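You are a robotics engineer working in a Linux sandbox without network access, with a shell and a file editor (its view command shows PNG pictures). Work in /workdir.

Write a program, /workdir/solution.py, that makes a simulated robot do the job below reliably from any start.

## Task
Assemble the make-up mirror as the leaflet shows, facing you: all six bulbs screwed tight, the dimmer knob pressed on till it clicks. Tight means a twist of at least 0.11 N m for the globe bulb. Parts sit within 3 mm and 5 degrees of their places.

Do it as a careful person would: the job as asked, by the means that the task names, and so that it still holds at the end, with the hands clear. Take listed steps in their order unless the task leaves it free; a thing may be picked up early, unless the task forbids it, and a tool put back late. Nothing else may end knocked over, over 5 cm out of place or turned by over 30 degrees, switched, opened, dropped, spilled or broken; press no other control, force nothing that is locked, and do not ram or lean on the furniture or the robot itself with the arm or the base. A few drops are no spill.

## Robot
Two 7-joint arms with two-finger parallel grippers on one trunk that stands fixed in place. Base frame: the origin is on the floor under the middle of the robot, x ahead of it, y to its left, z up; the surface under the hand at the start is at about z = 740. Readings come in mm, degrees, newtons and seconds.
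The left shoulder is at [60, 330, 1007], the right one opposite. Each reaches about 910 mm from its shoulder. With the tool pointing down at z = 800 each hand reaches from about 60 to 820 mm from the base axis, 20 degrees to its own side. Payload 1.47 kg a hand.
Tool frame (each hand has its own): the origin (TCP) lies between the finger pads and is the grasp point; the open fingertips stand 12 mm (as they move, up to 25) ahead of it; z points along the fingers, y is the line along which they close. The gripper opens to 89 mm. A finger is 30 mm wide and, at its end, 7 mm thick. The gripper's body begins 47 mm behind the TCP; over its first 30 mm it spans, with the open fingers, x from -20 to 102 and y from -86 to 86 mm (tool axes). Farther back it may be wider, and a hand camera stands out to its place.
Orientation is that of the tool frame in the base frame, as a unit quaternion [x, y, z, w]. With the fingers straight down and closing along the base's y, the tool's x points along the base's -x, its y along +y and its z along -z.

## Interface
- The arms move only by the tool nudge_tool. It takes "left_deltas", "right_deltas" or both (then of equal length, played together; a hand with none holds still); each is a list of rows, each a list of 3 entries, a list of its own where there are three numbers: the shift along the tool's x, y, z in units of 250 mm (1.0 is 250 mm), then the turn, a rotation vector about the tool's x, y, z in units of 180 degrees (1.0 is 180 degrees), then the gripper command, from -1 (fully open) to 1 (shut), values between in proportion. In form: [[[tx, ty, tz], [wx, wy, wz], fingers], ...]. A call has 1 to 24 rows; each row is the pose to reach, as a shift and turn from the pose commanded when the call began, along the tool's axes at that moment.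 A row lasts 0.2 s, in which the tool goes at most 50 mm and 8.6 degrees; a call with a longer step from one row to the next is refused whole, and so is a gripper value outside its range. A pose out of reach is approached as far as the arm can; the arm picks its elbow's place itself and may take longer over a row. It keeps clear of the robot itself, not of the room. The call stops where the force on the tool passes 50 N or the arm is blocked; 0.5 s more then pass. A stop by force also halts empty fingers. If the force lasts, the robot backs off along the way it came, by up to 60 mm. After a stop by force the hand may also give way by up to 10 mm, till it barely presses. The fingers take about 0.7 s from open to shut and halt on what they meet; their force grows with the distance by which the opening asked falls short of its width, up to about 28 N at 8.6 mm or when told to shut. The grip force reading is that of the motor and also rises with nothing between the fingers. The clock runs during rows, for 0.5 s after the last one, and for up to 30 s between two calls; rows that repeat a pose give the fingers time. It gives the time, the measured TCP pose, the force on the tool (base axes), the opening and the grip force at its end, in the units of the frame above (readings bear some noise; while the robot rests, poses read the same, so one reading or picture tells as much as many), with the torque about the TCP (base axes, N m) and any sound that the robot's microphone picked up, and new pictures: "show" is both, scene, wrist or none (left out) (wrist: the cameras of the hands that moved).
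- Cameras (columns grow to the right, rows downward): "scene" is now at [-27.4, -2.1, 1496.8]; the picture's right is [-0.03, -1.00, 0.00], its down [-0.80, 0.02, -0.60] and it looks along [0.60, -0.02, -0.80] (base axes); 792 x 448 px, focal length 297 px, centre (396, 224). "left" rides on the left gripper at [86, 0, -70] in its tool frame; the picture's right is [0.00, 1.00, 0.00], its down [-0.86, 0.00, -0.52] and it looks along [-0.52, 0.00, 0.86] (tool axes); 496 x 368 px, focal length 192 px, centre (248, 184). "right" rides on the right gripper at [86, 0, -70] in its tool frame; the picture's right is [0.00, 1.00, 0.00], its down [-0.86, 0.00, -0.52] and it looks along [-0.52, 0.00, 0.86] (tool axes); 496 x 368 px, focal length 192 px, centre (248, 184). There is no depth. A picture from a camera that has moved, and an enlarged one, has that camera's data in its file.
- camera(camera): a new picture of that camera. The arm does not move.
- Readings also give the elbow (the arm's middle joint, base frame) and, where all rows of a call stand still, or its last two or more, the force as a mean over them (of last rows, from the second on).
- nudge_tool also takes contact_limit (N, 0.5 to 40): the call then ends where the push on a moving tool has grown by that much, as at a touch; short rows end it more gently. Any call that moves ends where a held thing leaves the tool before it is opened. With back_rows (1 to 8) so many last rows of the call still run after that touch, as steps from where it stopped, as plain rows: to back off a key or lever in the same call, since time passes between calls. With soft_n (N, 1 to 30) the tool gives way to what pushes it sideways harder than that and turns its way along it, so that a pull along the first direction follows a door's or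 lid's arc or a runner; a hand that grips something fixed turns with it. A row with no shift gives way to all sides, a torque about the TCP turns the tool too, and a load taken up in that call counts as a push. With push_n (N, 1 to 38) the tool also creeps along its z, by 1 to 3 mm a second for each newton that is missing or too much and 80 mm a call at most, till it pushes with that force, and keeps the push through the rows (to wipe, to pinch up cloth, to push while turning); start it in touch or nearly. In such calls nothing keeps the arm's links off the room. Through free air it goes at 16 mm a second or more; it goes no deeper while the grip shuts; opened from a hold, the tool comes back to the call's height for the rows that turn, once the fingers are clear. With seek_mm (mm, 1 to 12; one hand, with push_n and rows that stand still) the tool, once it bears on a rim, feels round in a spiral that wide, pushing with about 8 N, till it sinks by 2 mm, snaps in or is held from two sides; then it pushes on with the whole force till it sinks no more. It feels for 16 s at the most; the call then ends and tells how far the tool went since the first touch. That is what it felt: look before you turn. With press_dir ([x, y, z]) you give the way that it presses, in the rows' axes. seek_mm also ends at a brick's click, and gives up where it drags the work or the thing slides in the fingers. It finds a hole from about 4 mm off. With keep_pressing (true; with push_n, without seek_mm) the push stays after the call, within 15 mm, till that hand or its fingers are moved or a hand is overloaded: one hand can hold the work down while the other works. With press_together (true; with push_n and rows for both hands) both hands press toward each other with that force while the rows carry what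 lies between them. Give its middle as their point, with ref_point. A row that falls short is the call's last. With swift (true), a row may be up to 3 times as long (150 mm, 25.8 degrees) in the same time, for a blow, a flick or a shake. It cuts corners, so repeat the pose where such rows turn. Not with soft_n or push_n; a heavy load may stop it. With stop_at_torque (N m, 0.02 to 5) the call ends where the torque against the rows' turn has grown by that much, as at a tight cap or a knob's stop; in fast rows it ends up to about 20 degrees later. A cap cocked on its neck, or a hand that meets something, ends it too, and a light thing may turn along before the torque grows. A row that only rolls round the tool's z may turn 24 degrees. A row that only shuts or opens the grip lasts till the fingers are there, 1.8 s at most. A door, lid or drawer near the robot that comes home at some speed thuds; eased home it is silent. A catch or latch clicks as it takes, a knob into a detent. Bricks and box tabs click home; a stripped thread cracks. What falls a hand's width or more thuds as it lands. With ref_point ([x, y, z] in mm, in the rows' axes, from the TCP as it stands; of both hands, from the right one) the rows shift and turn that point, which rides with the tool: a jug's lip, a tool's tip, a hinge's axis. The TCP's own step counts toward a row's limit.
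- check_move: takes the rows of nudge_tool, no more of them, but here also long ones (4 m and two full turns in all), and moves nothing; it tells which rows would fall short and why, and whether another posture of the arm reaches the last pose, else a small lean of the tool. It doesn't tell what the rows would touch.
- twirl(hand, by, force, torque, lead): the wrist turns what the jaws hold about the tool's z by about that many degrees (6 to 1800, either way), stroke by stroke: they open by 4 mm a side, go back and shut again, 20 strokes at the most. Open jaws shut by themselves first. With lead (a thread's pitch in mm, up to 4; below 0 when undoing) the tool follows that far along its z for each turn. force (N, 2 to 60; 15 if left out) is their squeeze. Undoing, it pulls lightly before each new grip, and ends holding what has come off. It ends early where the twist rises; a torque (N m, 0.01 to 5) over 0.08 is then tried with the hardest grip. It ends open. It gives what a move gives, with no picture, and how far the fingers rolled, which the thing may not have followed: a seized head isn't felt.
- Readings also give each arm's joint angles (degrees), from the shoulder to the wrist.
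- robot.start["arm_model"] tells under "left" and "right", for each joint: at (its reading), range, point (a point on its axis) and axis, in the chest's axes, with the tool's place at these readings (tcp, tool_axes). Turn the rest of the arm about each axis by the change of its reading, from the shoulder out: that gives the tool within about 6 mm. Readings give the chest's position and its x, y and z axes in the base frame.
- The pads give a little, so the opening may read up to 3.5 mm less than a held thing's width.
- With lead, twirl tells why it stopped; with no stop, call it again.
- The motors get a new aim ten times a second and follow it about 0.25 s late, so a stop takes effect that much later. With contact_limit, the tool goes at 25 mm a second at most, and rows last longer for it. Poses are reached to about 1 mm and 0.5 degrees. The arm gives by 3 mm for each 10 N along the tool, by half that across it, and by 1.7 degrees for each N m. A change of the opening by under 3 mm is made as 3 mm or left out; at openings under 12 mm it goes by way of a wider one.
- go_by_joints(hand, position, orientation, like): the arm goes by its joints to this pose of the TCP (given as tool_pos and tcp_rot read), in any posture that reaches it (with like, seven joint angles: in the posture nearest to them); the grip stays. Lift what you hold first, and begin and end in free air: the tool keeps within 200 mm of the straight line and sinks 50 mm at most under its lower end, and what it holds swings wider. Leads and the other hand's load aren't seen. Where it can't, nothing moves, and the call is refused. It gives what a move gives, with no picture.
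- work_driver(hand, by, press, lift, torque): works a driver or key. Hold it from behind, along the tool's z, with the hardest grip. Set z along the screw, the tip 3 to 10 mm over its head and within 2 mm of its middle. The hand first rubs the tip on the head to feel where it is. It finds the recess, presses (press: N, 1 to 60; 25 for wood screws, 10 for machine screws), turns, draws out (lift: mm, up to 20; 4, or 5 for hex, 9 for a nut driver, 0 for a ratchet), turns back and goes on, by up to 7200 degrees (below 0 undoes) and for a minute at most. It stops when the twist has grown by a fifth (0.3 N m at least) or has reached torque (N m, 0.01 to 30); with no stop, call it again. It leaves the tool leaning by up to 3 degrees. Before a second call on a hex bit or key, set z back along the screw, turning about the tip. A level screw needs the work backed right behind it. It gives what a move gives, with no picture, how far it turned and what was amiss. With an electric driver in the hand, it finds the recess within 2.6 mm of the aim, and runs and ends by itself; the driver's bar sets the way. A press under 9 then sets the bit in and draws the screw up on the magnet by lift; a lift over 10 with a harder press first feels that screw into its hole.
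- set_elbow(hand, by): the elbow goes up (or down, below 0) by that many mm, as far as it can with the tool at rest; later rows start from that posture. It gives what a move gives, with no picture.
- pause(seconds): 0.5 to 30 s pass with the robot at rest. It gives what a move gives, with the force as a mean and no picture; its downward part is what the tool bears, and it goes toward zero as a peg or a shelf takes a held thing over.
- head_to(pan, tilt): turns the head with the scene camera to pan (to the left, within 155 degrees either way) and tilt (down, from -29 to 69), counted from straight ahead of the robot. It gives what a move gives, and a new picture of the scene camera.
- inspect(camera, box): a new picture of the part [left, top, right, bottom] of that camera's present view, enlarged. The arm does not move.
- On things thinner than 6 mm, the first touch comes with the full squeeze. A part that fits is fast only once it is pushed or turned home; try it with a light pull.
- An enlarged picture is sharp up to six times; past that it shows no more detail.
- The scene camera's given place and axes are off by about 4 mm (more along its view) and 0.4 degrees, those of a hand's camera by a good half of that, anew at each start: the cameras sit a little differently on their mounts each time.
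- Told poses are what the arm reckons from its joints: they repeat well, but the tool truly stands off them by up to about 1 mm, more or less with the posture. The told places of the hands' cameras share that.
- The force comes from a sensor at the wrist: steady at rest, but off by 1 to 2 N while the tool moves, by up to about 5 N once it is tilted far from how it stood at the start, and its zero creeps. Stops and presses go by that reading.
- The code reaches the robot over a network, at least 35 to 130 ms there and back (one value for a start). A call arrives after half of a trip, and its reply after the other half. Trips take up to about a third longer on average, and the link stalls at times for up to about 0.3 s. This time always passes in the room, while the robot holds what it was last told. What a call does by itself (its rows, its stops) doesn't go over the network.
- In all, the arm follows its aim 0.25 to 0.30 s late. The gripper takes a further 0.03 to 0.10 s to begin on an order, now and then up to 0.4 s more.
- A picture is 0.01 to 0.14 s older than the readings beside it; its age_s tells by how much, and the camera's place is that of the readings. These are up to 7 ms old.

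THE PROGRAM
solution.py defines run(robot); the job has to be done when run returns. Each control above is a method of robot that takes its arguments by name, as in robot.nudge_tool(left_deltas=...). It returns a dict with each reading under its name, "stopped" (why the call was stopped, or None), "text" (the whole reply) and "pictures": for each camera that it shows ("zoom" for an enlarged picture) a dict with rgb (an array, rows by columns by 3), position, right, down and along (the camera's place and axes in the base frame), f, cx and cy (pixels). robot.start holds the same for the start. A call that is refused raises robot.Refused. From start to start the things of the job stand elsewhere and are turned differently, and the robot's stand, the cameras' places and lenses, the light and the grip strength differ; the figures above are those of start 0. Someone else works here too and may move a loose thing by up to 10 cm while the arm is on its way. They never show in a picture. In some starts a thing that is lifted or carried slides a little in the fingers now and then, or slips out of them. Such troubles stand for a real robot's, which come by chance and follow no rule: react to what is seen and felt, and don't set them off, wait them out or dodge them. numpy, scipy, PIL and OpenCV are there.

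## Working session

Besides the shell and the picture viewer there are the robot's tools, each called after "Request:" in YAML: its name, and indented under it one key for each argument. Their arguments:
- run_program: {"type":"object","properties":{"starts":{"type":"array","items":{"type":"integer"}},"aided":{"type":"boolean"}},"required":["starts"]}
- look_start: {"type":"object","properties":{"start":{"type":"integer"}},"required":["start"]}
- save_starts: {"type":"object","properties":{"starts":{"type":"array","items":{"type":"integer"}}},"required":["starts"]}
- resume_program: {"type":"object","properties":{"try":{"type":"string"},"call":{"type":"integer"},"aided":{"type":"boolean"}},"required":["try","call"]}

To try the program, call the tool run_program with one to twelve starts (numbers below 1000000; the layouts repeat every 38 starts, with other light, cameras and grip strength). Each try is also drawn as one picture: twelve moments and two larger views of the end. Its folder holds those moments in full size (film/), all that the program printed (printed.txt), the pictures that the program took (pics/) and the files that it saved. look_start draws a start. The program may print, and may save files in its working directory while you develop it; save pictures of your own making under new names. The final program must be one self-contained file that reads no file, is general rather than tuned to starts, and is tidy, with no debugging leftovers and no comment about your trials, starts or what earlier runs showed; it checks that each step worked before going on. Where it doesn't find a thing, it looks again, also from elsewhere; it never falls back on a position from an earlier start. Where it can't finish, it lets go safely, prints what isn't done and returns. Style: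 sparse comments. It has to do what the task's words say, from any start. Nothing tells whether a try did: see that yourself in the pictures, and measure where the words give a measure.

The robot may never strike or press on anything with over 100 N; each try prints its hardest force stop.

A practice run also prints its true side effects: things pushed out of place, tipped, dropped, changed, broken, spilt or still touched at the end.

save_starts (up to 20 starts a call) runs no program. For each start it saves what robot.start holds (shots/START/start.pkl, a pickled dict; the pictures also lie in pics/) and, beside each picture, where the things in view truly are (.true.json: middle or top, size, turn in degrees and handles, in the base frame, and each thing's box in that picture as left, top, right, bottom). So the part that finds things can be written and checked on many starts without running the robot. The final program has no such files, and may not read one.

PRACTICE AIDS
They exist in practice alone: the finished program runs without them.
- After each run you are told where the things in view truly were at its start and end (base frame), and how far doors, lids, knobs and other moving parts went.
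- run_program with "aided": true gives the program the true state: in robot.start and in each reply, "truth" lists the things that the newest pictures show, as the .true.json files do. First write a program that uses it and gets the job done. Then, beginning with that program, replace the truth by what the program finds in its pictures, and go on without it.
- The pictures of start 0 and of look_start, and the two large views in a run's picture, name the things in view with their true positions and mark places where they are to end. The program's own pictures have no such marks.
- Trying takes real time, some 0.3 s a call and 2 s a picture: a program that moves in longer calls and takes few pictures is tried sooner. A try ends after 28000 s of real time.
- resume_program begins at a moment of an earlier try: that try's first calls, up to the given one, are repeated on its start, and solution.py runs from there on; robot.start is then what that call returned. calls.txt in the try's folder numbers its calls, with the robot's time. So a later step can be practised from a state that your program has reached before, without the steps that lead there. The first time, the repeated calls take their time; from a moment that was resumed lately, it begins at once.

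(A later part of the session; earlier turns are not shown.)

View /workdir/v/a.png

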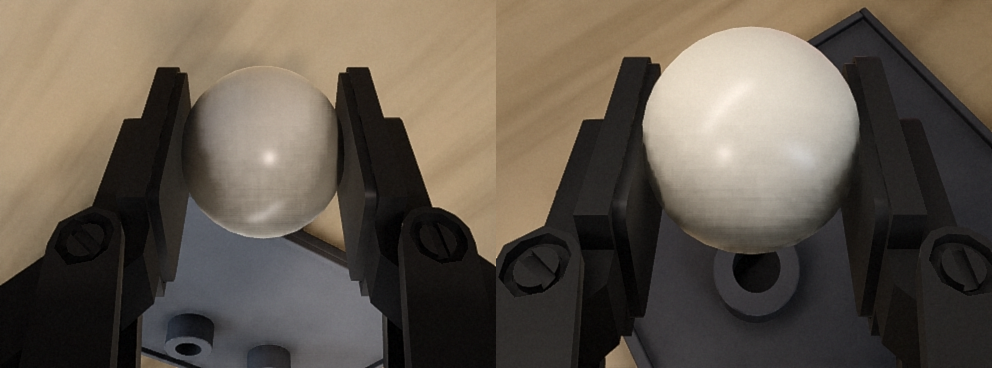

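```bash
cd /workdir && ls && wc -l src/*.py
```

```text
dev
pics
runs
shots
solution.py
src
start0
v
  103 src/a_math.py
  390 src/b_arm.py
  276 src/c_picture.py
  135 src/d_parts.py
  198 src/e_find.py
  286 src/f_bench.py
  127 src/g_job.py
  165 src/h_foot.py
  141 src/i_frame.py
  159 src/j_bulbs.py
  102 src/k_run.py
 2082 total
```

```bash
cd /workdir && cat src/a_math.py src/b_arm.py
```

```text
"""Assembles the make-up mirror: foot, knob, dish, frame, then six bulbs."""
import cv2
import numpy as np
from scipy.spatial.transform import Rotation

X, Y, Z = np.eye(3)
TABLE = 740.0


class Trouble(Exception):
    """A step did not work out."""


class Cramped(Trouble):
    """There is no room or reach for a move."""


class Slipped(Trouble):
    """A held thing left the fingers."""


# ---------------------------------------------------------------- geometry

def norm(v):
    return np.linalg.norm(v, axis=-1)


def unit(v):
    v = np.asarray(v, float)
    return v / np.maximum(norm(v), 1e-9)[..., None]


def wrap(degrees, period=360):
    return (degrees + period / 2) % period - period / 2


def angle(a, b):
    return np.degrees(np.arccos(np.clip(unit(a) @ unit(b), -1, 1)))


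def pose(position=(0, 0, 0), rotation=np.eye(3)):
    T = np.eye(4)
    T[:3, :3], T[:3, 3] = rotation, position
    return T


def shift(*v):
    return pose(np.ravel(v))


def turn(axis, degrees, about=(0, 0, 0)):
    R = Rotation.from_rotvec(unit(axis) * np.radians(degrees)).as_matrix()
    return pose(about - R @ about, R)


def twist(v):
    """Pose from a shift in mm and a rotation vector in degrees."""
    return pose(v[:3], Rotation.from_rotvec(v[3:], degrees=True).as_matrix())


def pointing(position, z, x):
    z = unit(z)
    x = unit(x - z * (x @ z))
    return pose(position, np.column_stack([x, np.cross(z, x), z]))


def flat(x, y, z, yaw):
    return shift(x, y, z) @ turn(Z, yaw)


def heading(degrees):
    return turn(Z, degrees)[:3, 0]


def yaw_of(T):
    return np.degrees(np.arctan2(T[1, 0], T[0, 0]))


def inv(T):
    return np.linalg.inv(T)


def apply(T, points):
    return np.asarray(points, float) @ T[:3, :3].T + T[:3, 3]


def rotvec(R):
    return Rotation.from_matrix(R[..., :3, :3]).as_rotvec(degrees=True)


def rolled(A, B):
    """How far B is rolled on from A about their z."""
    return (yaw_of(inv(A) @ B) + 20) % 360 - 20


def between(poses, step, swing):
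    """Poses along straight lines through the given ones, without the first."""
    out = []
    for A, B in zip(poses, poses[1:]):
        w, d = rotvec(inv(A) @ B), B[:3, 3] - A[:3, 3]
        n = int(np.ceil(max(norm(d) / step, norm(w) / swing, 1e-3)))
        out += [shift(d * s) @ A @ twist(np.r_[0, 0, 0, w * s]) for s in np.arange(1, n + 1) / n]
    return out


# ---------------------------------------------------------------- the room and the arms

PARKED = np.radians([-8, -42, 0, 130, 0, 92, 0])


def tip_depth(width):
    return np.interp(width, [0, 18, 48, 70, 89], [24, 25, 23, 18.5, 12])


def hand_balls(width):
    """Spheres (x, y, z, radius) in the tool frame that stand for the hand."""
    tip, half = tip_depth(width), width / 2
    knuckle = np.array([np.interp(width, [18, 48, 89], v) for v in ([50, 62, 76], [-46, -54, -68])])
    root = np.array([half + 12, tip - 48])
    finger = [(x, half + 3.5, tip - 3.5, 3.6) for x in (-12, -4, 4, 12)]
    finger += [(x, half + 6.5, tip - back, 6.6) for x in (-9.5, 0, 9.5) for back in (15, 27, 39)]
    finger += [(0, *(root + (knuckle - root) * s), 12) for s in (0, .5, 1)]
    finger += [(0, 50, -80, 14), (4, 28, -71, 25), (4, 24, -105, 30)]
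    body = [(4, 0, -71, 25), (0, 0, -135, 42), (90, 0, -80, 21), (60, 0, -100, 20), (-42, 0, -100, 20)]
    return np.array(finger + [(x, -y, z, r) for x, y, z, r in finger] + body)


def as_balls(shape):
    rows = []
    for T, half, rounding in shape:
        half = (half[0], *half)[-3:]
        r = min(half)
        ticks = [np.linspace(r - h, h - r, 1 + int(np.ceil((h - r) / 14))) for h in half]
        rows += [(*p, r + rounding) for p in apply(T, np.stack(np.meshgrid(*ticks), -1).reshape(-1, 3))]
    return np.array(rows)


class Room:
    """Named obstacles, each a list of (pose, half sizes, rounding): boxes or, with two sizes, cylinders."""

    def __init__(self):
        self.things = {'mast': [(shift(-80, 0, 1100), (90, 70, 500), 0)],
                       'table': [(shift(0, 0, TABLE - 500), (2000, 2000, 500), 0)]}

    def clearance(self, centres, radii, skip=(), extra=()):
        """The smallest gap between each set of spheres and the obstacles."""
        gap = np.full(centres.shape[:-2], 200.0)
        points = centres.reshape(-1, 3).astype('f4')
        if not len(points):
            return gap
        low, high = points.min(0) - 150, points.max(0) + 150
        boxes = [b for name, bs in self.things.items() if name not in skip for b in bs]
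        for T, half, radius in boxes + list(extra):
            span = np.abs(T[:3, :3]) @ (half[0], *half)[-3:] + radius
            if np.any(T[:3, 3] + span < low) or np.any(T[:3, 3] - span > high):
                continue
            B = inv(T).astype('f4')
            d = np.abs(B[:3, :3] @ points.T + B[:3, 3:])
            d = (d if len(half) == 3 else np.stack([np.hypot(d[0], d[1]), d[2]])) - np.array(half, 'f4')[:, None]
            d = np.sqrt((np.maximum(d, 0) ** 2).sum(0)) + np.minimum(d.max(0), 0)
            gap = np.minimum(gap, (d.reshape(centres.shape[:-1]) - radii).min(-1) - radius)
        return gap

    def hand_clearance(self, poses, balls, skip=()):
        poses = np.asarray(poses)
        centres = balls[:, :3] @ np.swapaxes(poses[..., :3, :3], -1, -2) + poses[..., None, :3, 3]
        return self.clearance(centres, balls[:, 3], skip)


class Chain:
    """Kinematics of one arm, for many postures at once."""

    RADII = np.array([70, 62, 60, 58, 58, 58, 55, 50, 48, 46, 46, 46, 45, 44, 42])

    def __init__(self, model, chest):
        self.zero, self.limits = np.radians(model['at']), np.radians(model['range'])
        self.points = apply(chest, model['point'])
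        self.axes = unit(model['axis']) @ chest[:3, :3].T
        self.tool = chest @ pose(model['tcp'], Rotation.from_matrix(np.array(model['tool_axes']).T).as_matrix())
        self.skew = np.array([np.cross(np.eye(3), a) for a in self.axes])
        self.skew2 = self.skew @ self.skew

    def forward(self, q):
        n = len(q)
        R, t = np.tile(np.eye(3), (n, 1, 1)), np.zeros((n, 3))
        points, axes = np.empty((n, 7, 3)), np.empty((n, 7, 3))
        sin, cos = np.sin(q - self.zero)[..., None, None], np.cos(q - self.zero)[..., None, None]
        for i in range(7):
            points[:, i], axes[:, i] = R @ self.points[i] + t, R @ self.axes[i]
            R = R @ (np.eye(3) + sin[:, i] * self.skew[i] + (1 - cos[:, i]) * self.skew2[i])
            t = points[:, i] - R @ self.points[i]
        T = np.zeros((n, 4, 4))
        T[:, :3, :3], T[:, :3, 3], T[:, 3, 3] = R, t, 1
        return T @ self.tool, points, axes

    def step(self, q, goal, damping=1e-5):
        T, points, axes = self.forward(q)
        J = np.concatenate([np.cross(axes, T[:, None, :3, 3] - points) / 1000, axes], 2)
        E = goal[..., :3, :3] @ T[:, :3, :3].transpose(0, 2, 1)
        w = (E[:, [2, 0, 1], [1, 2, 0]] - E[:, [1, 2, 0], [2, 0, 1]]) / 2
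        w = unit(w) * np.arctan2(norm(w), (np.trace(E, axis1=1, axis2=2) - 1) / 2)[:, None]
        e = np.c_[(goal[..., :3, 3] - T[:, :3, 3]) / 1000, w]
        dq = (J @ np.linalg.solve(J.transpose(0, 2, 1) @ J + damping * np.eye(6), e[..., None]))[..., 0]
        dq /= np.maximum(1, np.abs(dq).max(1, keepdims=True) / .5)
        return q + dq, norm(e * [1000, 1000, 1000, 100, 100, 100])

    def margin(self, q):
        room = np.degrees(np.minimum(q - self.limits[:, 0], self.limits[:, 1] - q))
        room[..., 3] = np.minimum(room[..., 3], np.degrees(q[..., 3]) - 28)
        return room.min(-1)

    def solve(self, goal, seeds):
        q = seeds
        for i in range(24):
            q, error = self.step(q, goal, 1e-3 if i < 14 else 1e-6)
        q = wrap(q, 2 * np.pi)
        return q[(error < .2) & (self.margin(q) > 0)]

    def follow(self, q, poses):
        """Postures that the arm passes along these poses, and the worst miss."""
        path, worst = [q], np.zeros(len(q))
        for T in poses:
            for _ in range(3):
                q, error = self.step(q, T)
            path.append(q)
            worst = np.maximum(worst, error)
        return np.stack(path, 1), worst

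    def links(self, q):
        """Tool poses and the centres of spheres that stand for the arm."""
        T, p, a = self.forward(q.reshape(-1, 7))
        shoulder, upper, elbow, wrist, flange, z = p[:, 1], p[:, 2], p[:, 3], p[:, 4], p[:, 6], T[:, :3, 2]
        fore = a[:, 4] * np.sign(((elbow - wrist) * a[:, 4]).sum(1))[:, None]
        centres = np.stack([shoulder, shoulder * .67 + upper * .33, shoulder * .33 + upper * .67,
                            upper * .5 + elbow * .5, elbow + 45 * a[:, 3], elbow - 45 * a[:, 3],
                            wrist + 280 * fore, wrist + 200 * fore, wrist + 120 * fore, wrist + 50 * fore,
                            wrist + 40 * a[:, 5], wrist - 40 * a[:, 5],
                            flange - 105 * z, flange - 65 * z, flange - 25 * z], 1)
        return T.reshape(*q.shape[:-1], 4, 4), centres.reshape(*q.shape[:-1], -1, 3)


class Arm:
    """One arm with its hand and camera."""

    def __init__(self, job, side):
        self.job, self.side, self.room = job, side, job.room
        self.sign = 1 if side == 'left' else -1
        start = job.robot.start
        self.chain = Chain(start['arm_model'][side], pose(start['chest position'], np.array(start['chest axes']).T))
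        self.width = self.reading('opening')
        self.held, self.grasp, self.source = None, np.eye(4), None
        self.bias = np.zeros(3)
        self.bias = start['pictures'][side]['position'] - apply(self.pose, (86, 0, -70))
        self.camera = Camera(job, side, lambda: self.pose)
        self.other = None

    def reading(self, name):
        return np.array(self.job.state[f'{self.side}_{name}'], float)

    @property
    def pose(self):
        return pose(self.reading('tool_pos') + self.bias, Rotation.from_quat(self.reading('tcp_rot')).as_matrix())

    @property
    def joints(self):
        return np.radians(self.reading('joint angles'))

    @property
    def opening(self):
        return float(self.reading('opening'))

    @property
    def twist(self):
        return self.reading('torque') @ self.pose[:3, 2]

    @property
    def parked(self):
        return np.abs(self.joints - PARKED).max() < .3

    def balls(self, width=None):
        width = max(self.width, self.opening) if width is None else width
        if not self.held:
            return hand_balls(width)
        load = as_balls(SHAPES[self.held.split()[0]])
        return np.vstack([hand_balls(width), np.c_[apply(inv(self.grasp), load[:, :3]), load[:, 3]]])

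    @property
    def load(self):
        """The pose of the held thing."""
        return self.pose @ inv(self.grasp)

    def strain(self, poses):
        """A rough cost for poses near the end of the arm's reach."""
        poses = np.asarray(poses)
        stretch = norm(poses[..., :3, 3] - 269 * poses[..., :3, 2] - self.chain.points[1])
        return np.where(stretch > 725, np.inf, (np.maximum(0, stretch - 620) + np.maximum(0, 300 - stretch)) / 25)

    def as_obstacle(self):
        T, centres = self.chain.links(self.joints)
        hand = [(T @ shift(0, 0, -70), (20, 70, 45), 15), (T @ shift(70, 0, -85), (15, 0, 0), 22),
                (T @ shift(0, 0, -5), (10, self.opening / 2 + 8, 22), 7)]
        return [(shift(c), (0, 0, 0), r) for c, r in zip(centres, Chain.RADII)] + hand

    def gaps(self, q, skip=(), width=None):
        """Clearance of the arm's links and of the hand in these postures."""
        T, centres = self.chain.links(q)
        balls, other = self.balls(width), self.other.as_obstacle()
        hand = balls[:, :3] @ np.swapaxes(T[..., :3, :3], -1, -2) + T[..., None, :3, 3]
        base = [(shift(*self.chain.points[0, :2], 850), (0, 0, 160), 75)]
        arm = np.minimum(self.room.clearance(centres[..., 1:, :], Chain.RADII[1:], (), other),
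                         self.room.clearance(centres[..., 8:, :], Chain.RADII[8:], self.room.things, base))
        return arm, self.room.clearance(hand, balls[:, 3], skip, other + base)

    # -- plain moves

    def rows(self, steps, **options):
        fingers = float(np.clip(1 - 2 * self.width / 89, -1, 1))
        rows = [[(S[:3, 3] / 250).tolist(), (rotvec(S) / 180).tolist(), fingers] for S in steps]
        stopped = self.job.call('nudge_tool', **{f'{self.side}_deltas': rows}, **options)['stopped']
        if stopped and 'left the tool' in stopped:
            raise Slipped('a thing slipped out of the fingers')
        return stopped

    def move(self, *poses, step=45, swing=8, settle=0, width=None, **options):
        """Goes along straight lines; tells whether a touch stopped it."""
        self.width = self.width if width is None else width
        path = between([self.pose, *poses], step, swing)
        path += path[-1:] * settle
        while path:
            back = inv(self.pose)
            if self.rows([back @ T for T in path[:24]], **options):
                if not options:
                    raise Trouble('the arm was stopped')
                return True
            if 'out of reach' in self.job.state['text']:
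                raise Trouble('a pose was out of reach')
            path = path[24:]
        return False

    def roll(self, degrees, advance=0., pace=22, axis=np.eye(4), **options):
        """Rolls the hand about the z of a pose in its own frame; tells whether something stopped it."""
        n = max(1, int(np.ceil(abs(degrees) / pace)))
        step = axis @ shift(0, 0, advance / n) @ turn(Z, degrees / n) @ inv(axis)
        for count in map(len, np.array_split(range(n), -(-n // 23))):
            if self.rows([np.linalg.matrix_power(step, min(i + 1, count)) for i in range(count + 1)], **options):
                return True
        return False

    def press(self, way, force, rows=2, **options):
        self.rows([np.eye(4)] * rows, push_n=force, press_dir=(way @ self.pose[:3, :3]).tolist(), **options)

    def insert(self, goal, way, short, force=5, step=2):
        """Carries the held thing to a pose, feeling for the hole if it stops short; tells how far short it ends."""
        def left():
            return (goal - self.load)[:3, 3] @ way

        self.move(goal @ self.grasp, step=step, settle=1, contact_limit=2.5)
        for seek in (False, True):
            if seek and left() > short:
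                self.press(way, force, seek_mm=4)
            before = np.inf
            while short < left() < before - 1.5:
                before = left()
                self.press(way, force, 4)
        return left()

    def grip(self, width):
        self.width = width
        self.rows([np.eye(4)])
        return self.opening

    # -- planned moves

    def rate(self, paths, misses, skip, width):
        """A cost in seconds for how cramped each joint path is."""
        cost = np.full(len(paths), np.inf)
        margin = self.chain.margin(paths).min(1)
        pace = np.degrees(np.abs(np.diff(paths, axis=1)).max((1, 2), initial=0))
        ok = (misses < .5) & (margin > 3) & (pace < 25)
        if ok.any():
            arm, hand = self.gaps(paths[ok], skip, width)
            arm = arm.min(1)
            flipped = np.maximum(0, np.abs(paths[ok, -1, 4]) - 1.7) + np.maximum(0, .3 - paths[ok, -1, 5])
            flipped += 3 * np.maximum(0, paths[ok, :, 3].max(1) - 2.6)
            cost[ok] = (np.maximum(0, 18 - margin[ok]) ** 2 * .04 + np.maximum(0, 60 - arm) ** 2 * .004
                        + np.maximum(0, pace[ok] - 10) * .4 + 2.5 * flipped
                        + np.where((arm < 8) | (hand[:, 0] < 2), np.inf, 0))
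        return cost

    def postures(self, poses, skip=(), width=None, count=48):
        """Postures at the first pose from which the arm can follow the rest, with costs."""
        rng = np.random.default_rng(count + self.job.setbacks)
        seeds = np.radians(rng.uniform([-110, -50, -150, 40, -170, -60, -170], [110, 90, 150, 150, 170, 150, 170], (count, 7)))
        seeds[:count // 4] = self.joints + rng.normal(0, .3, (count // 4, 7))
        q = self.chain.solve(poses[0], seeds)
        if not len(q):
            return q, np.zeros(0)
        cost = self.rate(*self.chain.follow(q, between(poses, 30, 8)), skip, width)
        return q[np.isfinite(cost)], cost[np.isfinite(cost)]

    def passable(self, a, b, skip):
        """Whether going by the joints from postures a to b stays well clear."""
        a, b = np.broadcast_arrays(a, b)
        s = np.linspace(0, 1, 15)
        paths = a[:, None] + (b - a)[:, None] * s[:, None]
        p = self.chain.forward(paths.reshape(-1, 7))[0][:, :3, 3].reshape(len(a), -1, 3)
        line = p[:, :1] + (p[:, -1:] - p[:, :1]) * s[:, None]
        ok = (norm(p - line).max(1) < 170) & (p[..., 2].min(1) > p[:, [0, -1], 2].min(1) - 35)
        if ok.any():
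            clear = np.ones(ok.sum(), bool)
            for gap in self.gaps(paths[ok], skip):
                need = np.minimum(30, np.minimum(gap[:, :1] - 4 + 100 * s, gap[:, -1:] - 4 + 100 * (1 - s)))
                clear &= (gap >= need).all(1)
            ok[ok] = clear
        return ok

    def route(self, goal, skip):
        start, rng = self.joints, np.random.default_rng(1 + self.job.setbacks)
        if self.passable(start[None], goal[None], skip)[0]:
            return [goal]
        for spread in (.25, .5, .8):
            via = start + (goal - start) * rng.uniform(.25, .75, (120, 1)) + rng.normal(0, spread, (120, 7))
            via = via[self.chain.margin(via) > 10]
            via = via[np.minimum(*self.gaps(via, skip)) > 45]
            via = via[self.passable(start, via, skip)] if len(via) else via
            via = via[self.passable(via, goal, skip)] if len(via) else via
            if len(via):
                return [via[np.argmin(np.abs(via - start).max(1) + np.abs(via - goal).max(1))], goal]
        return None

    def straight(self, poses, skip, width):
        """The cost of going on to these poses along straight lines from where the arm is."""
        lead = between([self.pose, poses[0]], 30, 8)
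        path, miss = self.chain.follow(self.joints[None], lead + between(poses, 30, 8))
        gap = self.gaps(path[0, :len(lead) + 1], skip)[1]
        if gap.min() < min(20, gap[0] - 3, gap[-1] - 3):
            return np.inf
        return self.rate(path[:, 1:], miss, skip, width)[0] + .17 * len(lead)

    def plan(self, options, skip=(), width=None, enough=3):
        """Picks among (cost, poses): gives the total cost, the index and the postures to go by."""
        found, usable = [], 0
        order = sorted((i for i, o in enumerate(options) if np.isfinite(o[0])), key=lambda i: options[i][0])[:60]
        for count in (48, 200):
            for i in order:
                base, poses = options[i]
                if usable >= enough and base > min(f[0] for f in found) - 1 or usable >= 4 * enough:
                    break
                q, cost = self.postures(poses, skip, width, count)
                cost = cost + base + 1 + np.degrees(np.abs(q - self.joints).max(1, initial=0)) / 50
                new = [(cost[k], i, q[k]) for k in np.argsort(cost)[:4]]
                direct = self.straight(poses, skip, width) if len(q) else np.inf
                new += [(base + direct, i, None)] if np.isfinite(direct) else []
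                found, usable = found + new, usable + bool(new)
            for cost, i, q in sorted(found, key=lambda f: f[0])[:8]:
                way = [] if q is None else self.route(q, skip)
                if way is not None:
                    return cost, i, way
            found, usable = [], 0
        raise Cramped(f'the {self.side} arm finds no way there')

    def reach(self, options, skip=(), width=None, step=45, plan=None):
        """Goes to the first pose of the best option and gives that option's index."""
        _, index, way = plan or self.plan(options, skip, width)
        self.go(way)
        if not way or width not in (None, self.width):
            self.move(options[index][1][0], step=step, width=width, settle=1)
        return index

    def go(self, way, halvings=3):
        for q in way:
            T = self.chain.forward(q[None])[0][0]
            try:
                stopped = self.job.call('go_by_joints', hand=self.side, position=T[:3, 3].tolist(),
                                        orientation=Rotation.from_matrix(T[:3, :3]).as_quat().tolist(),
                                        like=np.degrees(q).tolist())['stopped']
            except self.job.robot.Refused as refusal:
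                if not halvings:
                    raise Trouble(f'a move was refused: {refusal}')
                stopped = self.go([(self.joints + q) / 2, q], halvings - 1)
            if stopped:
                raise (Slipped if 'left the tool' in stopped else Trouble)(stopped)

    def park(self):
        """Draws the arm back beside the table, out of the scene camera's view."""
        if not self.parked:
            way = self.route(PARKED, ())
            if way is None:
                raise Trouble(f'the {self.side} arm finds no way back')
            self.go(way)

    def travel(self, *poses, **options):
        self.reach([(0, poses)], **options)
```

```bash
cd /workdir && cat src/c_picture.py src/d_parts.py
```

```text
# ---------------------------------------------------------------- pictures

# Weights on a picture's layers (light, red over blue, magenta over green) that tell a thing from its ground.
ANY, GOLD, PINK, WOOD = (0, 0, 0), (0, .6, -.5), (0, 0, 1), (0, 1, 0)
PALE, DARK, SHADE = (1, -.5, 0), (-.5, -1, 0), (-1, 0, 0)
LAYERS = np.float32([[1 / 3, 1, 1], [1 / 3, 0, -2], [1 / 3, -1, 1]])


def camera_pose(shot):
    return pose(shot['position'], np.array([shot['right'], shot['down'], shot['along']]).T)


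class Picture:
    def __init__(self, shot, camera):
        self.camera, self.told = camera, camera_pose(shot)
        self.f, self.middle = shot['f'], np.array([shot['cx'], shot['cy']]) - .5
        self.colours = cv2.GaussianBlur(shot['rgb'].astype('f4'), (0, 0), .8) + 12
        self.layers = np.log(self.colours) @ LAYERS

    @property
    def pose(self):
        return self.told @ twist(self.camera.mount)

    def project(self, points, view=None):
        v = apply(inv(self.pose) if view is None else view, points)
        return self.middle + self.f * v[..., :2] / np.maximum(v[..., 2:], 1)

    def shows(self, pixels, border=3):
        return ((pixels > border) & (pixels < np.array(self.layers.shape[1::-1]) - 1 - border)).all(-1)

    def at(self, pixels, plain=False):
        grid = np.ascontiguousarray(pixels, 'f4').reshape(len(pixels), -1, 2)
        values = cv2.remap(self.colours if plain else self.layers, grid, None, cv2.INTER_LINEAR, borderMode=cv2.BORDER_REPLICATE)
        return values.reshape(*pixels.shape[:-1], 3)

    def edges_near(self, pixels, normals, kinds, window):
        """How far along each normal the best edge of its kind lies, and its strength."""
        s = np.arange(-window - 1.5, window + 1.6, .5)
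        strips = sum(self.at(pixels[:, None] + normals[:, None] * s[:, None] + d * normals[:, None, ::-1] * [1, -1], True)
                     for d in (-1.5, 0, 1.5))
        strips = strips / strips.mean(1, keepdims=True) @ LAYERS
        strength, s = contrast(strips[:, :-4] - strips[:, 4:], kinds), s[2:-2]
        i = (np.tanh(strength / .6) * np.exp(-.5 * (s / window) ** 2))[:, 1:-1].argmax(1) + 1
        n = np.arange(len(i))
        for _ in range(2):
            i = np.clip(i + np.sign(strength[n, i + 1] - strength[n, i - 1]).astype(int) *
                        (strength[n, i] < np.maximum(strength[n, i - 1], strength[n, i + 1])), 1, len(s) - 2)
        a, b, c = strength[n, i - 1], strength[n, i], strength[n, i + 1]
        return s[i] + .25 * np.clip((a - c) / np.minimum(a - 2 * b + c, -1e-6), -2, 2), b

    def scale(self, point):
        """Pixels to the mm at this point."""
        return self.f / max(apply(inv(self.pose), point)[2], 20)

    def on_plane(self, pixel, point, normal=Z):
        T = self.pose
        ray = T[:3, :3] @ np.r_[(pixel - self.middle) / self.f, 1]
        return T[:3, 3] + ray * ((point - T[:3, 3]) @ normal) / (ray @ normal)

    def from_above(self, centre, reach, cell):
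        """The points of a level grid, what the picture shows there, and which of them it shows."""
        s = np.arange(-reach, reach + 1, cell)
        points = np.asarray(centre) + np.dstack([*np.meshgrid(s, s, indexing='ij'), np.zeros((len(s), len(s)))])
        pixels = self.project(points)
        return points, self.at(pixels), self.shows(pixels)

    def trace(self, edges, T):
        """Where a thing's edges fall: those in view, their pixels and their outward normals."""
        view = inv(self.pose) @ T
        u, along, out = (self.project(edges[:, :3] + .1 * d, view) for d in (0, edges[:, 3:6], edges[:, 6:9]))
        normals = unit((along - u)[:, ::-1] * [1, -1])
        normals *= np.sign(((out - u) * normals).sum(1))[:, None]
        ok = self.shows(u)
        return edges[ok], u[ok], normals[ok]

    def eye(self, T):
        return apply(inv(T), self.pose[:3, 3])


class Camera:
    """A camera, with the correction found for how it sits on its mount."""

    def __init__(self, job, name, carrier):
        self.job, self.name, self.carrier = job, name, carrier
        self.lens = job.state['pictures'][name]
        self.size = np.array(self.lens['rgb'].shape[1::-1])
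        self.offset = inv(carrier()) @ camera_pose(self.lens)
        self.mount = np.zeros(6)

    def pixels(self, points):
        v = apply(inv(self.carrier() @ self.offset), points)
        return [self.lens['cx'], self.lens['cy']] + self.lens['f'] * v[..., :2] / np.maximum(v[..., 2:], 20)

    def zoom(self, middle, half):
        middle = np.clip(middle, half, self.size - half)
        box = [int(round(b)) for b in np.r_[middle - half, middle + half]]
        return self.job.call('inspect', camera=self.name, box=box)['pictures']['zoom']

    def look(self, points, margin):
        """A picture enlarged to show these points and so many mm round them."""
        u = self.pixels(np.reshape(points, (-1, 1, 3)) + margin * np.vstack([np.eye(3), -np.eye(3)])).reshape(-1, 2)
        u = np.clip(u, 0, self.size)
        part = np.clip((np.ptp(u, axis=0) / self.size).max(), 1 / 6, 1)
        return Picture(self.zoom((u.min(0) + u.max(0)) / 2, self.size * part / 2), self)

    def overview(self, points):
        """One sharp picture of these points, put together from four enlarged ones."""
        u = np.clip(self.pixels(points), 0, self.size)
        low, span = u.min(0), np.ptp(u, axis=0)
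        half = self.size * min((span / self.size).max() / 4 + .005, .5)
        shots = [self.zoom(low + span * corner, half) for corner in ([.25, .25], [.75, .25], [.25, .75], [.75, .75])]
        f = shots[0]['f']
        k = f / self.lens['f']
        middle = ([self.lens['cx'], self.lens['cy']] - low) * k
        canvas = np.zeros((*(span[::-1] * k).astype(int), 3), np.uint8)
        for shot in shots:
            s = f / shot['f']
            place = np.c_[s * np.eye(2), middle - .5 - s * (np.array([shot['cx'], shot['cy']]) - .5)]
            cv2.warpAffine(np.ascontiguousarray(shot['rgb'], np.uint8), place, canvas.shape[1::-1], canvas,
                           borderMode=cv2.BORDER_TRANSPARENT)
        return Picture({**shots[0], 'rgb': canvas, 'cx': middle[0], 'cy': middle[1]}, self)


# Edges are rows of: point, direction along the edge, direction out of the thing, layer weights.

def edge_rows(points, along, out, kind):
    points = np.asarray(points, float)
    return np.hstack([points, *(np.broadcast_to(v, points.shape) for v in (along, out, kind))])


def spokes(n):
    a = np.arange(n) * 2 * np.pi / n
    return np.c_[np.cos(a), np.sin(a), np.zeros(n)]


def line(a, b, out, kind, n=6):
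    a, b = np.array(a, float), np.array(b, float)
    return edge_rows(a + (b - a) * np.linspace(.1, .9, n)[:, None], unit(b - a), out, kind)


def ring(centre, radius, kind, n=24, sense=1):
    out = spokes(n)
    return edge_rows(centre + radius * out, np.cross(Z, out), sense * out, kind)


def oblong(centre, half, kind, n=6, sense=1):
    return np.vstack([line(centre + (out + side) * (*half, 0), centre + (out - side) * (*half, 0), sense * out, kind, n)
                      for out, side in ((X, Y), (-X, Y), (Y, X), (-Y, X))])


def drum(eye, centre, radius, height, kind, n=24):
    """The outline of an upright cylinder whose top has this centre."""
    top, foot = ring(centre, radius, kind, n), ring(centre - height * Z, radius, kind, n)
    facing = ((eye - top[:, :3]) * top[:, 6:9]).sum(1) > 0
    rows = [top[~facing], foot[facing]]
    off = (eye - centre) * [1, 1, 0]
    if norm(off) > 3 * radius and norm(off) * height > .3 * radius * abs(eye[2] - centre[2]):
        cos = radius / norm(off)
        for s in (1, -1):
            out = unit(off) * cos + s * np.cross(Z, unit(off)) * np.sqrt(1 - cos ** 2)
            rows.append(line(centre + radius * out, centre + radius * out - height * Z, out, kind, 3))
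    return np.vstack(rows)


def block(eye, centre, half, kind, n=6, rounding=0):
    """The outline of a box."""
    centre, half, rows = np.array(centre, float), np.array(half, float), []
    for a, b, c in ((X, Y, Z), (Y, Z, X), (Z, X, Y)):
        for u, v in ((a, b), (a, -b), (-a, b), (-a, -b)):
            middle = centre + (u + v) * (half - rounding)
            if ((eye - middle) @ u > 0) != ((eye - middle) @ v > 0):
                out = unit(np.cross(c, eye - middle))
                out *= np.sign(out @ (u + v))
                middle += rounding * out
                rows.append(line(middle - c * half, middle + c * half, out, kind, max(2, int(n * (c @ half) / half.max()))))
    return np.vstack(rows)


def hoop(eye, centre, radius, thickness, kind, n=24):
    """Both outlines of a ring of round section."""
    rows = []
    for sense in (1, -1):
        e = ring(centre, radius, kind, n)
        out = unit(np.cross(e[:, 3:6], eye - e[:, :3]))
        out *= sense * np.sign((out * e[:, 6:9]).sum(1))[:, None]
        rows.append(edge_rows(e[:, :3] + thickness * out, e[:, 3:6], out, kind))
    return np.vstack(rows)


def ball(eye, radius, kind, n=32):
    view = pointing((0, 0, 0), eye, np.cross(eye, (.3, .5, .1)))
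    sink = radius ** 2 / norm(eye)
    out = apply(view, spokes(n))
    return edge_rows(sink * unit(eye) + np.sqrt(radius ** 2 - sink ** 2) * out, np.cross(unit(eye), out), out, kind)


def contrast(difference, kinds):
    """How much a step in the layers, from outside to inside, looks like each edge."""
    kinds = kinds.reshape(len(kinds), *[1] * (difference.ndim - 2), 3).astype('f4')
    return np.where(kinds.any(-1), (difference * kinds).sum(-1), norm(difference * np.float32([1, .7, .5])))


def match(picture, outline, poses, reach, cell=2):
    """The best of these poses, each tried shifted in its own plane: (score from 0 to 1, pose)."""
    best = (-1, poses[0])
    k = picture.scale(poses[0][:3, 3])
    s = np.arange(-(reach // cell), reach // cell + 1) * cell * k
    shifts = np.dstack(np.meshgrid(s, s)).reshape(-1, 2).astype('f4')
    for T in poses:
        every = outline(picture.eye(T))
        edges, u, normals = picture.trace(every, T)
        if len(edges) < max(6, .4 * len(every)):
            continue
        inner, outer = (picture.at((u + d * normals).astype('f4')[:, None] + shifts) for d in np.array([-1, 1]) * max(1.5, .8 * cell * k))
        scores = np.tanh(contrast(inner - outer, edges[:, 9:]) / .3).sum(0) / max(len(edges), .75 * len(every))
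        if scores.max() > best[0]:
            best = (scores.max(), T, shifts[scores.argmax()])
    if len(best) == 2:
        return best
    score, T, moved = best
    return score, pose(picture.on_plane(picture.project(T[:3, 3]) + moved, T[:3, 3], T[:3, 2]), T[:3, :3])


def evidence(picture, outline, T):
    """How much more the picture speaks for a thing's edges than against them."""
    edges, u, normals = picture.trace(outline(picture.eye(T)), T)
    if not len(edges):
        return 0
    step = normals * max(1.5, picture.scale(T[:3, 3]))
    return (np.tanh(contrast(picture.at(u - step) - picture.at(u + step), edges[:, 9:]) / .25) - .4).sum()


def fit(pictures, outline, T, spread, slack=3., mount=None):
    """Refines a pose till the outline lies on the pictures' edges: (share of it that does, pose).

    spread holds the pose's doubt along and about its own axes; mount, if given, that of the camera's mount."""
    camera, share = pictures[0].camera, 0
    doubt = np.r_[spread, np.zeros(6) if mount is None else mount]
    free, values, first = np.flatnonzero(doubt), np.zeros(12), camera.mount
    for narrowing in (1, .8, .6, .4, .25, .15, 0, 0):
        now, rows, hits = T @ twist(values[:6]), [np.c_[np.diag(1 / doubt[free]), -values[free] / doubt[free]]], []
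        for picture in pictures:
            edges, u, normals = picture.trace(outline(picture.eye(now)), now)
            if len(edges) < 6:
                continue
            k = picture.scale(now[:3, 3])
            close = max(1.2, .35 * k)
            window = max(2 * close, slack * narrowing * k)
            miss, strength = picture.edges_near(u, normals, edges[:, 9:], window)
            weight = np.clip(strength / .15 - .3, 0, 1) / (1 + (2.5 * miss / window) ** 2) / close
            hits.append((np.abs(miss) < close) & (strength > .06))
            slopes = []
            for step in np.eye(12)[free] * .05:
                lens = picture.told @ twist(picture.camera.mount + step[6:] * (picture.camera is camera))
                view = inv(lens) @ T @ twist(values[:6] + step[:6])
                slopes.append(((picture.project(edges[:, :3], view) - u) * normals).sum(1) / .05)
            rows.append(np.column_stack(slopes + [miss]) * weight[:, None])
        if not hits:
            break
        rows = np.vstack(rows)
        values[free] += np.linalg.lstsq(rows[:, :-1], rows[:, -1], rcond=None)[0]
        camera.mount, share = first + values[6:], np.concatenate(hits).mean()
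    return share, T @ twist(values[:6])


def blobs(picture, kind, radius, centre, reach, count):
    """Places on a level plane where the picture stands out from its surroundings."""
    cell = max(2, radius / 10)
    points, layers, seen = picture.from_above(centre, reach + 2 * radius, cell)
    value = layers @ np.float32(kind)
    value = cv2.GaussianBlur(value, (0, 0), .55 * radius / cell) - cv2.GaussianBlur(value, (0, 0), 1.3 * radius / cell)
    size = int(radius / cell) | 1
    peaks = (value >= cv2.dilate(value, np.ones((size, size)))) & seen & (norm(points - centre) < reach) & (value > .02)
    return points[peaks][np.argsort(-value[peaks])][:count]


# ---------------------------------------------------------------- the parts

BOARD_TOP, HOLDER_TOP, FRAME_REST = TABLE + 8, TABLE + 21, TABLE + 41
TABLE_HALF, TABLE_DEPTH = 615, 820

# The frame's origin is the middle of its plate: x across, y up, z out of its face.
SOCKETS = np.array([(x, y, 25.) for y in (90, 0, -90) for x in (-74, 74)])
TONGUE_END = np.array([0, -182., 0])
# The foot's origin is under its middle: x to its right, y to its back.
SLOT, RING, SHAFT = np.array([0, 29, 54.]), np.array([-60, -18.2, 20]), np.array([66, -22, 20.])
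SEATS = {'knob': shift(SHAFT + 19 * Z), 'dish': shift(RING + 26 * Z), 'frame': pose((0, 29, 204), np.array([X, Z, -Y]).T)}
# A board's origin is the middle of its floor; y points to the side with the holders.
HOLDERS = np.array([(x, 30, 13.) for x in (-75, -15, 45)])
# A bulb's origin is the centre of its globe; z points to its base.
GLOBE, BULB_TIP = 20., 41.

SHAPES = {
    'bulb': [(shift(0, 0, 0), (0, 0, 0), GLOBE), (shift(0, 0, 19), (0, 0, 0), 10.5), (shift(0, 0, 31), (0, 0, 4), 7)],
    'knob': [(shift(0, 0, -9), (13, 9), 0)],
    'dish': [(shift(0, 0, -13), (28, 13), 0)],
    'foot': [(shift(0, 0, 10), (100, 57.5, 10), 0), (shift(SLOT - 17 * Z), (33, 17, 17), 0),
             (shift(RING + 2.5 * Z), (25, 2.5), 0), (shift(SHAFT + 7 * Z), (3, 7), 0)],
    'frame': [(shift(0, 0, 0), (98, 120, 9), 0), (shift(0, -151, 0), (23, 31, 9), 0)]
    + [(shift(s - 8 * Z), (11, 8), 0) for s in SOCKETS],
    'rest': [(shift(0, -35, -35), (95, 155, 6), 0)] + [(shift(0, y, -21), (88, 13, 12), 0) for y in (95, -92)],
    'board': [(shift(0, 0, -2.5), (110, 75, 5.5), 0)],
    'holder': [(shift(0, 0, -6.5), (13.7, 6.5), 0)],
    'leaflet': [(turn(Y, 20) @ shift(15, 0, 142), (15, 212, 142), 0), (shift(145, 0, 130), (55, 212, 135), 0)],
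}


def socket_outline(eye, n=16):
    return drum(eye, np.zeros(3), 11.05, 13.7, GOLD, n)


def mouth_outline(eye):
    """A socket seen from close by."""
    near = unit(eye * [1, 1, 0])
    lip, floor = ring(-1.4 * Z, 7.4, GOLD, 24, -1), ring(-14.4 * Z, 7.4, GOLD, 24, -1)
    return np.vstack([drum(eye, -.4 * Z, 11.5, 13.6, GOLD, 32), ring(np.zeros(3), 8.7, ANY, 24),
                      lip[lip[:, :3] @ near > 4], floor[floor[:, :3] @ near < -4]])


def collar_outline(out):
    """What is seen of a socket past a bulb whose globe stands so far out."""
    def outline(eye):
        rows = np.vstack([drum(eye, -.4 * Z, 11.5, 13.6, GOLD, 40), ring(np.zeros(3), 8.7, ANY, 32)])
        return rows[~behind_bulb(out * Z + rows[:, :3] * [1, 1, -1], out * Z + eye * [1, 1, -1], .8)]
    return outline


def frame_outline(eye, n=16):
    return np.vstack([socket_outline(eye - s, n) + np.r_[s, np.zeros(9)] for s in SOCKETS])


def foot_outline(eye):
    dots = [ring(SHAFT + 18.5 * heading(210 - 40 * k), .5 + .18 * k, SHADE, 4) for k in range(3, 7)]
    return np.vstack([oblong(SLOT, (32.8, 16.9), GOLD, 6), oblong(SLOT, (23.6, 9.7), SHADE, 5),
                      hoop(eye, RING + 2.8 * Z, 22.5, 2.3, GOLD, 16), block(eye, (0, 0, 10), (100, 57.5, 10), PALE, 12, 3)]
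                     + dots * int(norm(eye) < 400))


def knob_outline(eye):
    rim = ring(-2.2 * Z, 13, np.add(GOLD, (.6, 0, 0)), 32)
    return np.vstack([rim] + [ring(np.zeros(3), 11.6, ANY, 16)] * int(norm(eye) < 400))


def dish_outline(eye):
    return np.vstack([drum(eye, np.zeros(3), 28, 16, PINK, 32), ring(np.zeros(3), 24.2, ANY, 16)])


def tongue_outline(eye):
    return np.vstack([line((23 * s, -182, 9), (23 * s, -122, 9), s * X, PALE, 8) for s in (1, -1)]
                     + [line((-23, -182, 9), (23, -182, 9), -Y, PALE, 6)])


def holder_outline(eye):
    return np.vstack([ring(np.zeros(3), 7.7, SHADE, 20), ring(np.zeros(3), 13.7, ANY, 20)])


def board_outline(eye):
    return block(eye, (0, 0, -2.5), (110, 75, 5.5), DARK, 14)


def table_outline(eye):
    return oblong(np.array([TABLE_DEPTH / 2, 0, 0]), (TABLE_DEPTH / 2, TABLE_HALF), WOOD, 30)


def leaflet_outline(eye):
    return np.vstack([line((0, -210, 0), (0, 210, 0), -X, PALE, 24)] +
                     [line((0, 210 * s, 0), (22, 210 * s, 60), s * Y, PALE, 5) for s in (1, -1)])


def globe_outline(eye):
    return ball(eye, GLOBE, PALE)


def limb_outline(eye):
    """A globe seen from close by, where its shaded parts may be darker than the ground."""
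    return ball(eye, GLOBE, ANY, 48)


def behind_bulb(points, eye, margin):
    way = points[:, None] + unit(eye - points[:, None]) * np.arange(1, 60, 1.5)[:, None]
    body = np.interp(way[..., 2], [15, 16, 21, 26.4, 26.5, 39, 42, 43], [0, 12, 9.5, 9, 6.4, 6.4, 0, -1])
    return ((norm(way) < GLOBE + margin / 2) | (norm(way[..., :2]) < body + margin)).any(1)


def bulb_outline(eye):
    near = unit(eye * [1, 1, 0] + 1e-6)
    side, rows = np.cross(Z, near), []
    for r0, h0, r1, h1, kind, n in ((12, 16, 9.5, 21, PALE, 3), (9.5, 21, 9, 26.5, PALE, 4), (6.4, 27, 6.4, 38.5, ANY, 5)):
        cos = (r0 - (r0 - r1) / (h1 - h0) * (eye[2] - h0)) / (eye @ near)
        for out in [cos * near + s * np.sqrt(1 - cos ** 2) * side for s in (1, -1) if abs(cos) < .9]:
            rows.append(line(r0 * out + h0 * Z, r1 * out + h1 * Z, out, kind, n))
    rim, joint = ring(26.5 * Z, 9, PALE, 24), ring(26.5 * Z, 6.4, PALE, 16, -1)
    if eye[2] < 26.5:
        rows.append(rim[rim[:, :3] @ near > 1])
    else:
        rows += [rim[rim[:, :3] @ near < -1], joint[joint[:, :3] @ near > 1]]
    dome = ball(eye - 35.6 * Z, 6.8, ANY, 20) + np.r_[35.6 * Z, np.zeros(9)]
    rows = np.vstack([ball(eye, GLOBE, PALE, 40), *rows, dome[dome[:, 2] > 38.5]])
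    return rows[~behind_bulb(rows[:, :3], eye, -.3) & ((rows[:, 2] < 15.5) | (norm(rows[:, :3]) > GLOBE + .1))]


def held_outline(eye):
    """A bulb seen past its globe."""
    near, rows = unit(eye * [1, 1, 0]), []
    for radius, height, least, most in ((8.95, 26.5, .5, 2), (6.05, 39.45, .5, 2), (6.75, 38.2, -.1, .5)):
        rim = ring(height * Z, radius, ANY, 40)
        rows.append(rim[(rim[:, 6:9] @ near > least) & (rim[:, 6:9] @ near < most)])
    rows = np.vstack(rows)
    return np.vstack([limb_outline(eye), rows[~behind_bulb(rows[:, :3], eye, -2)]])
```

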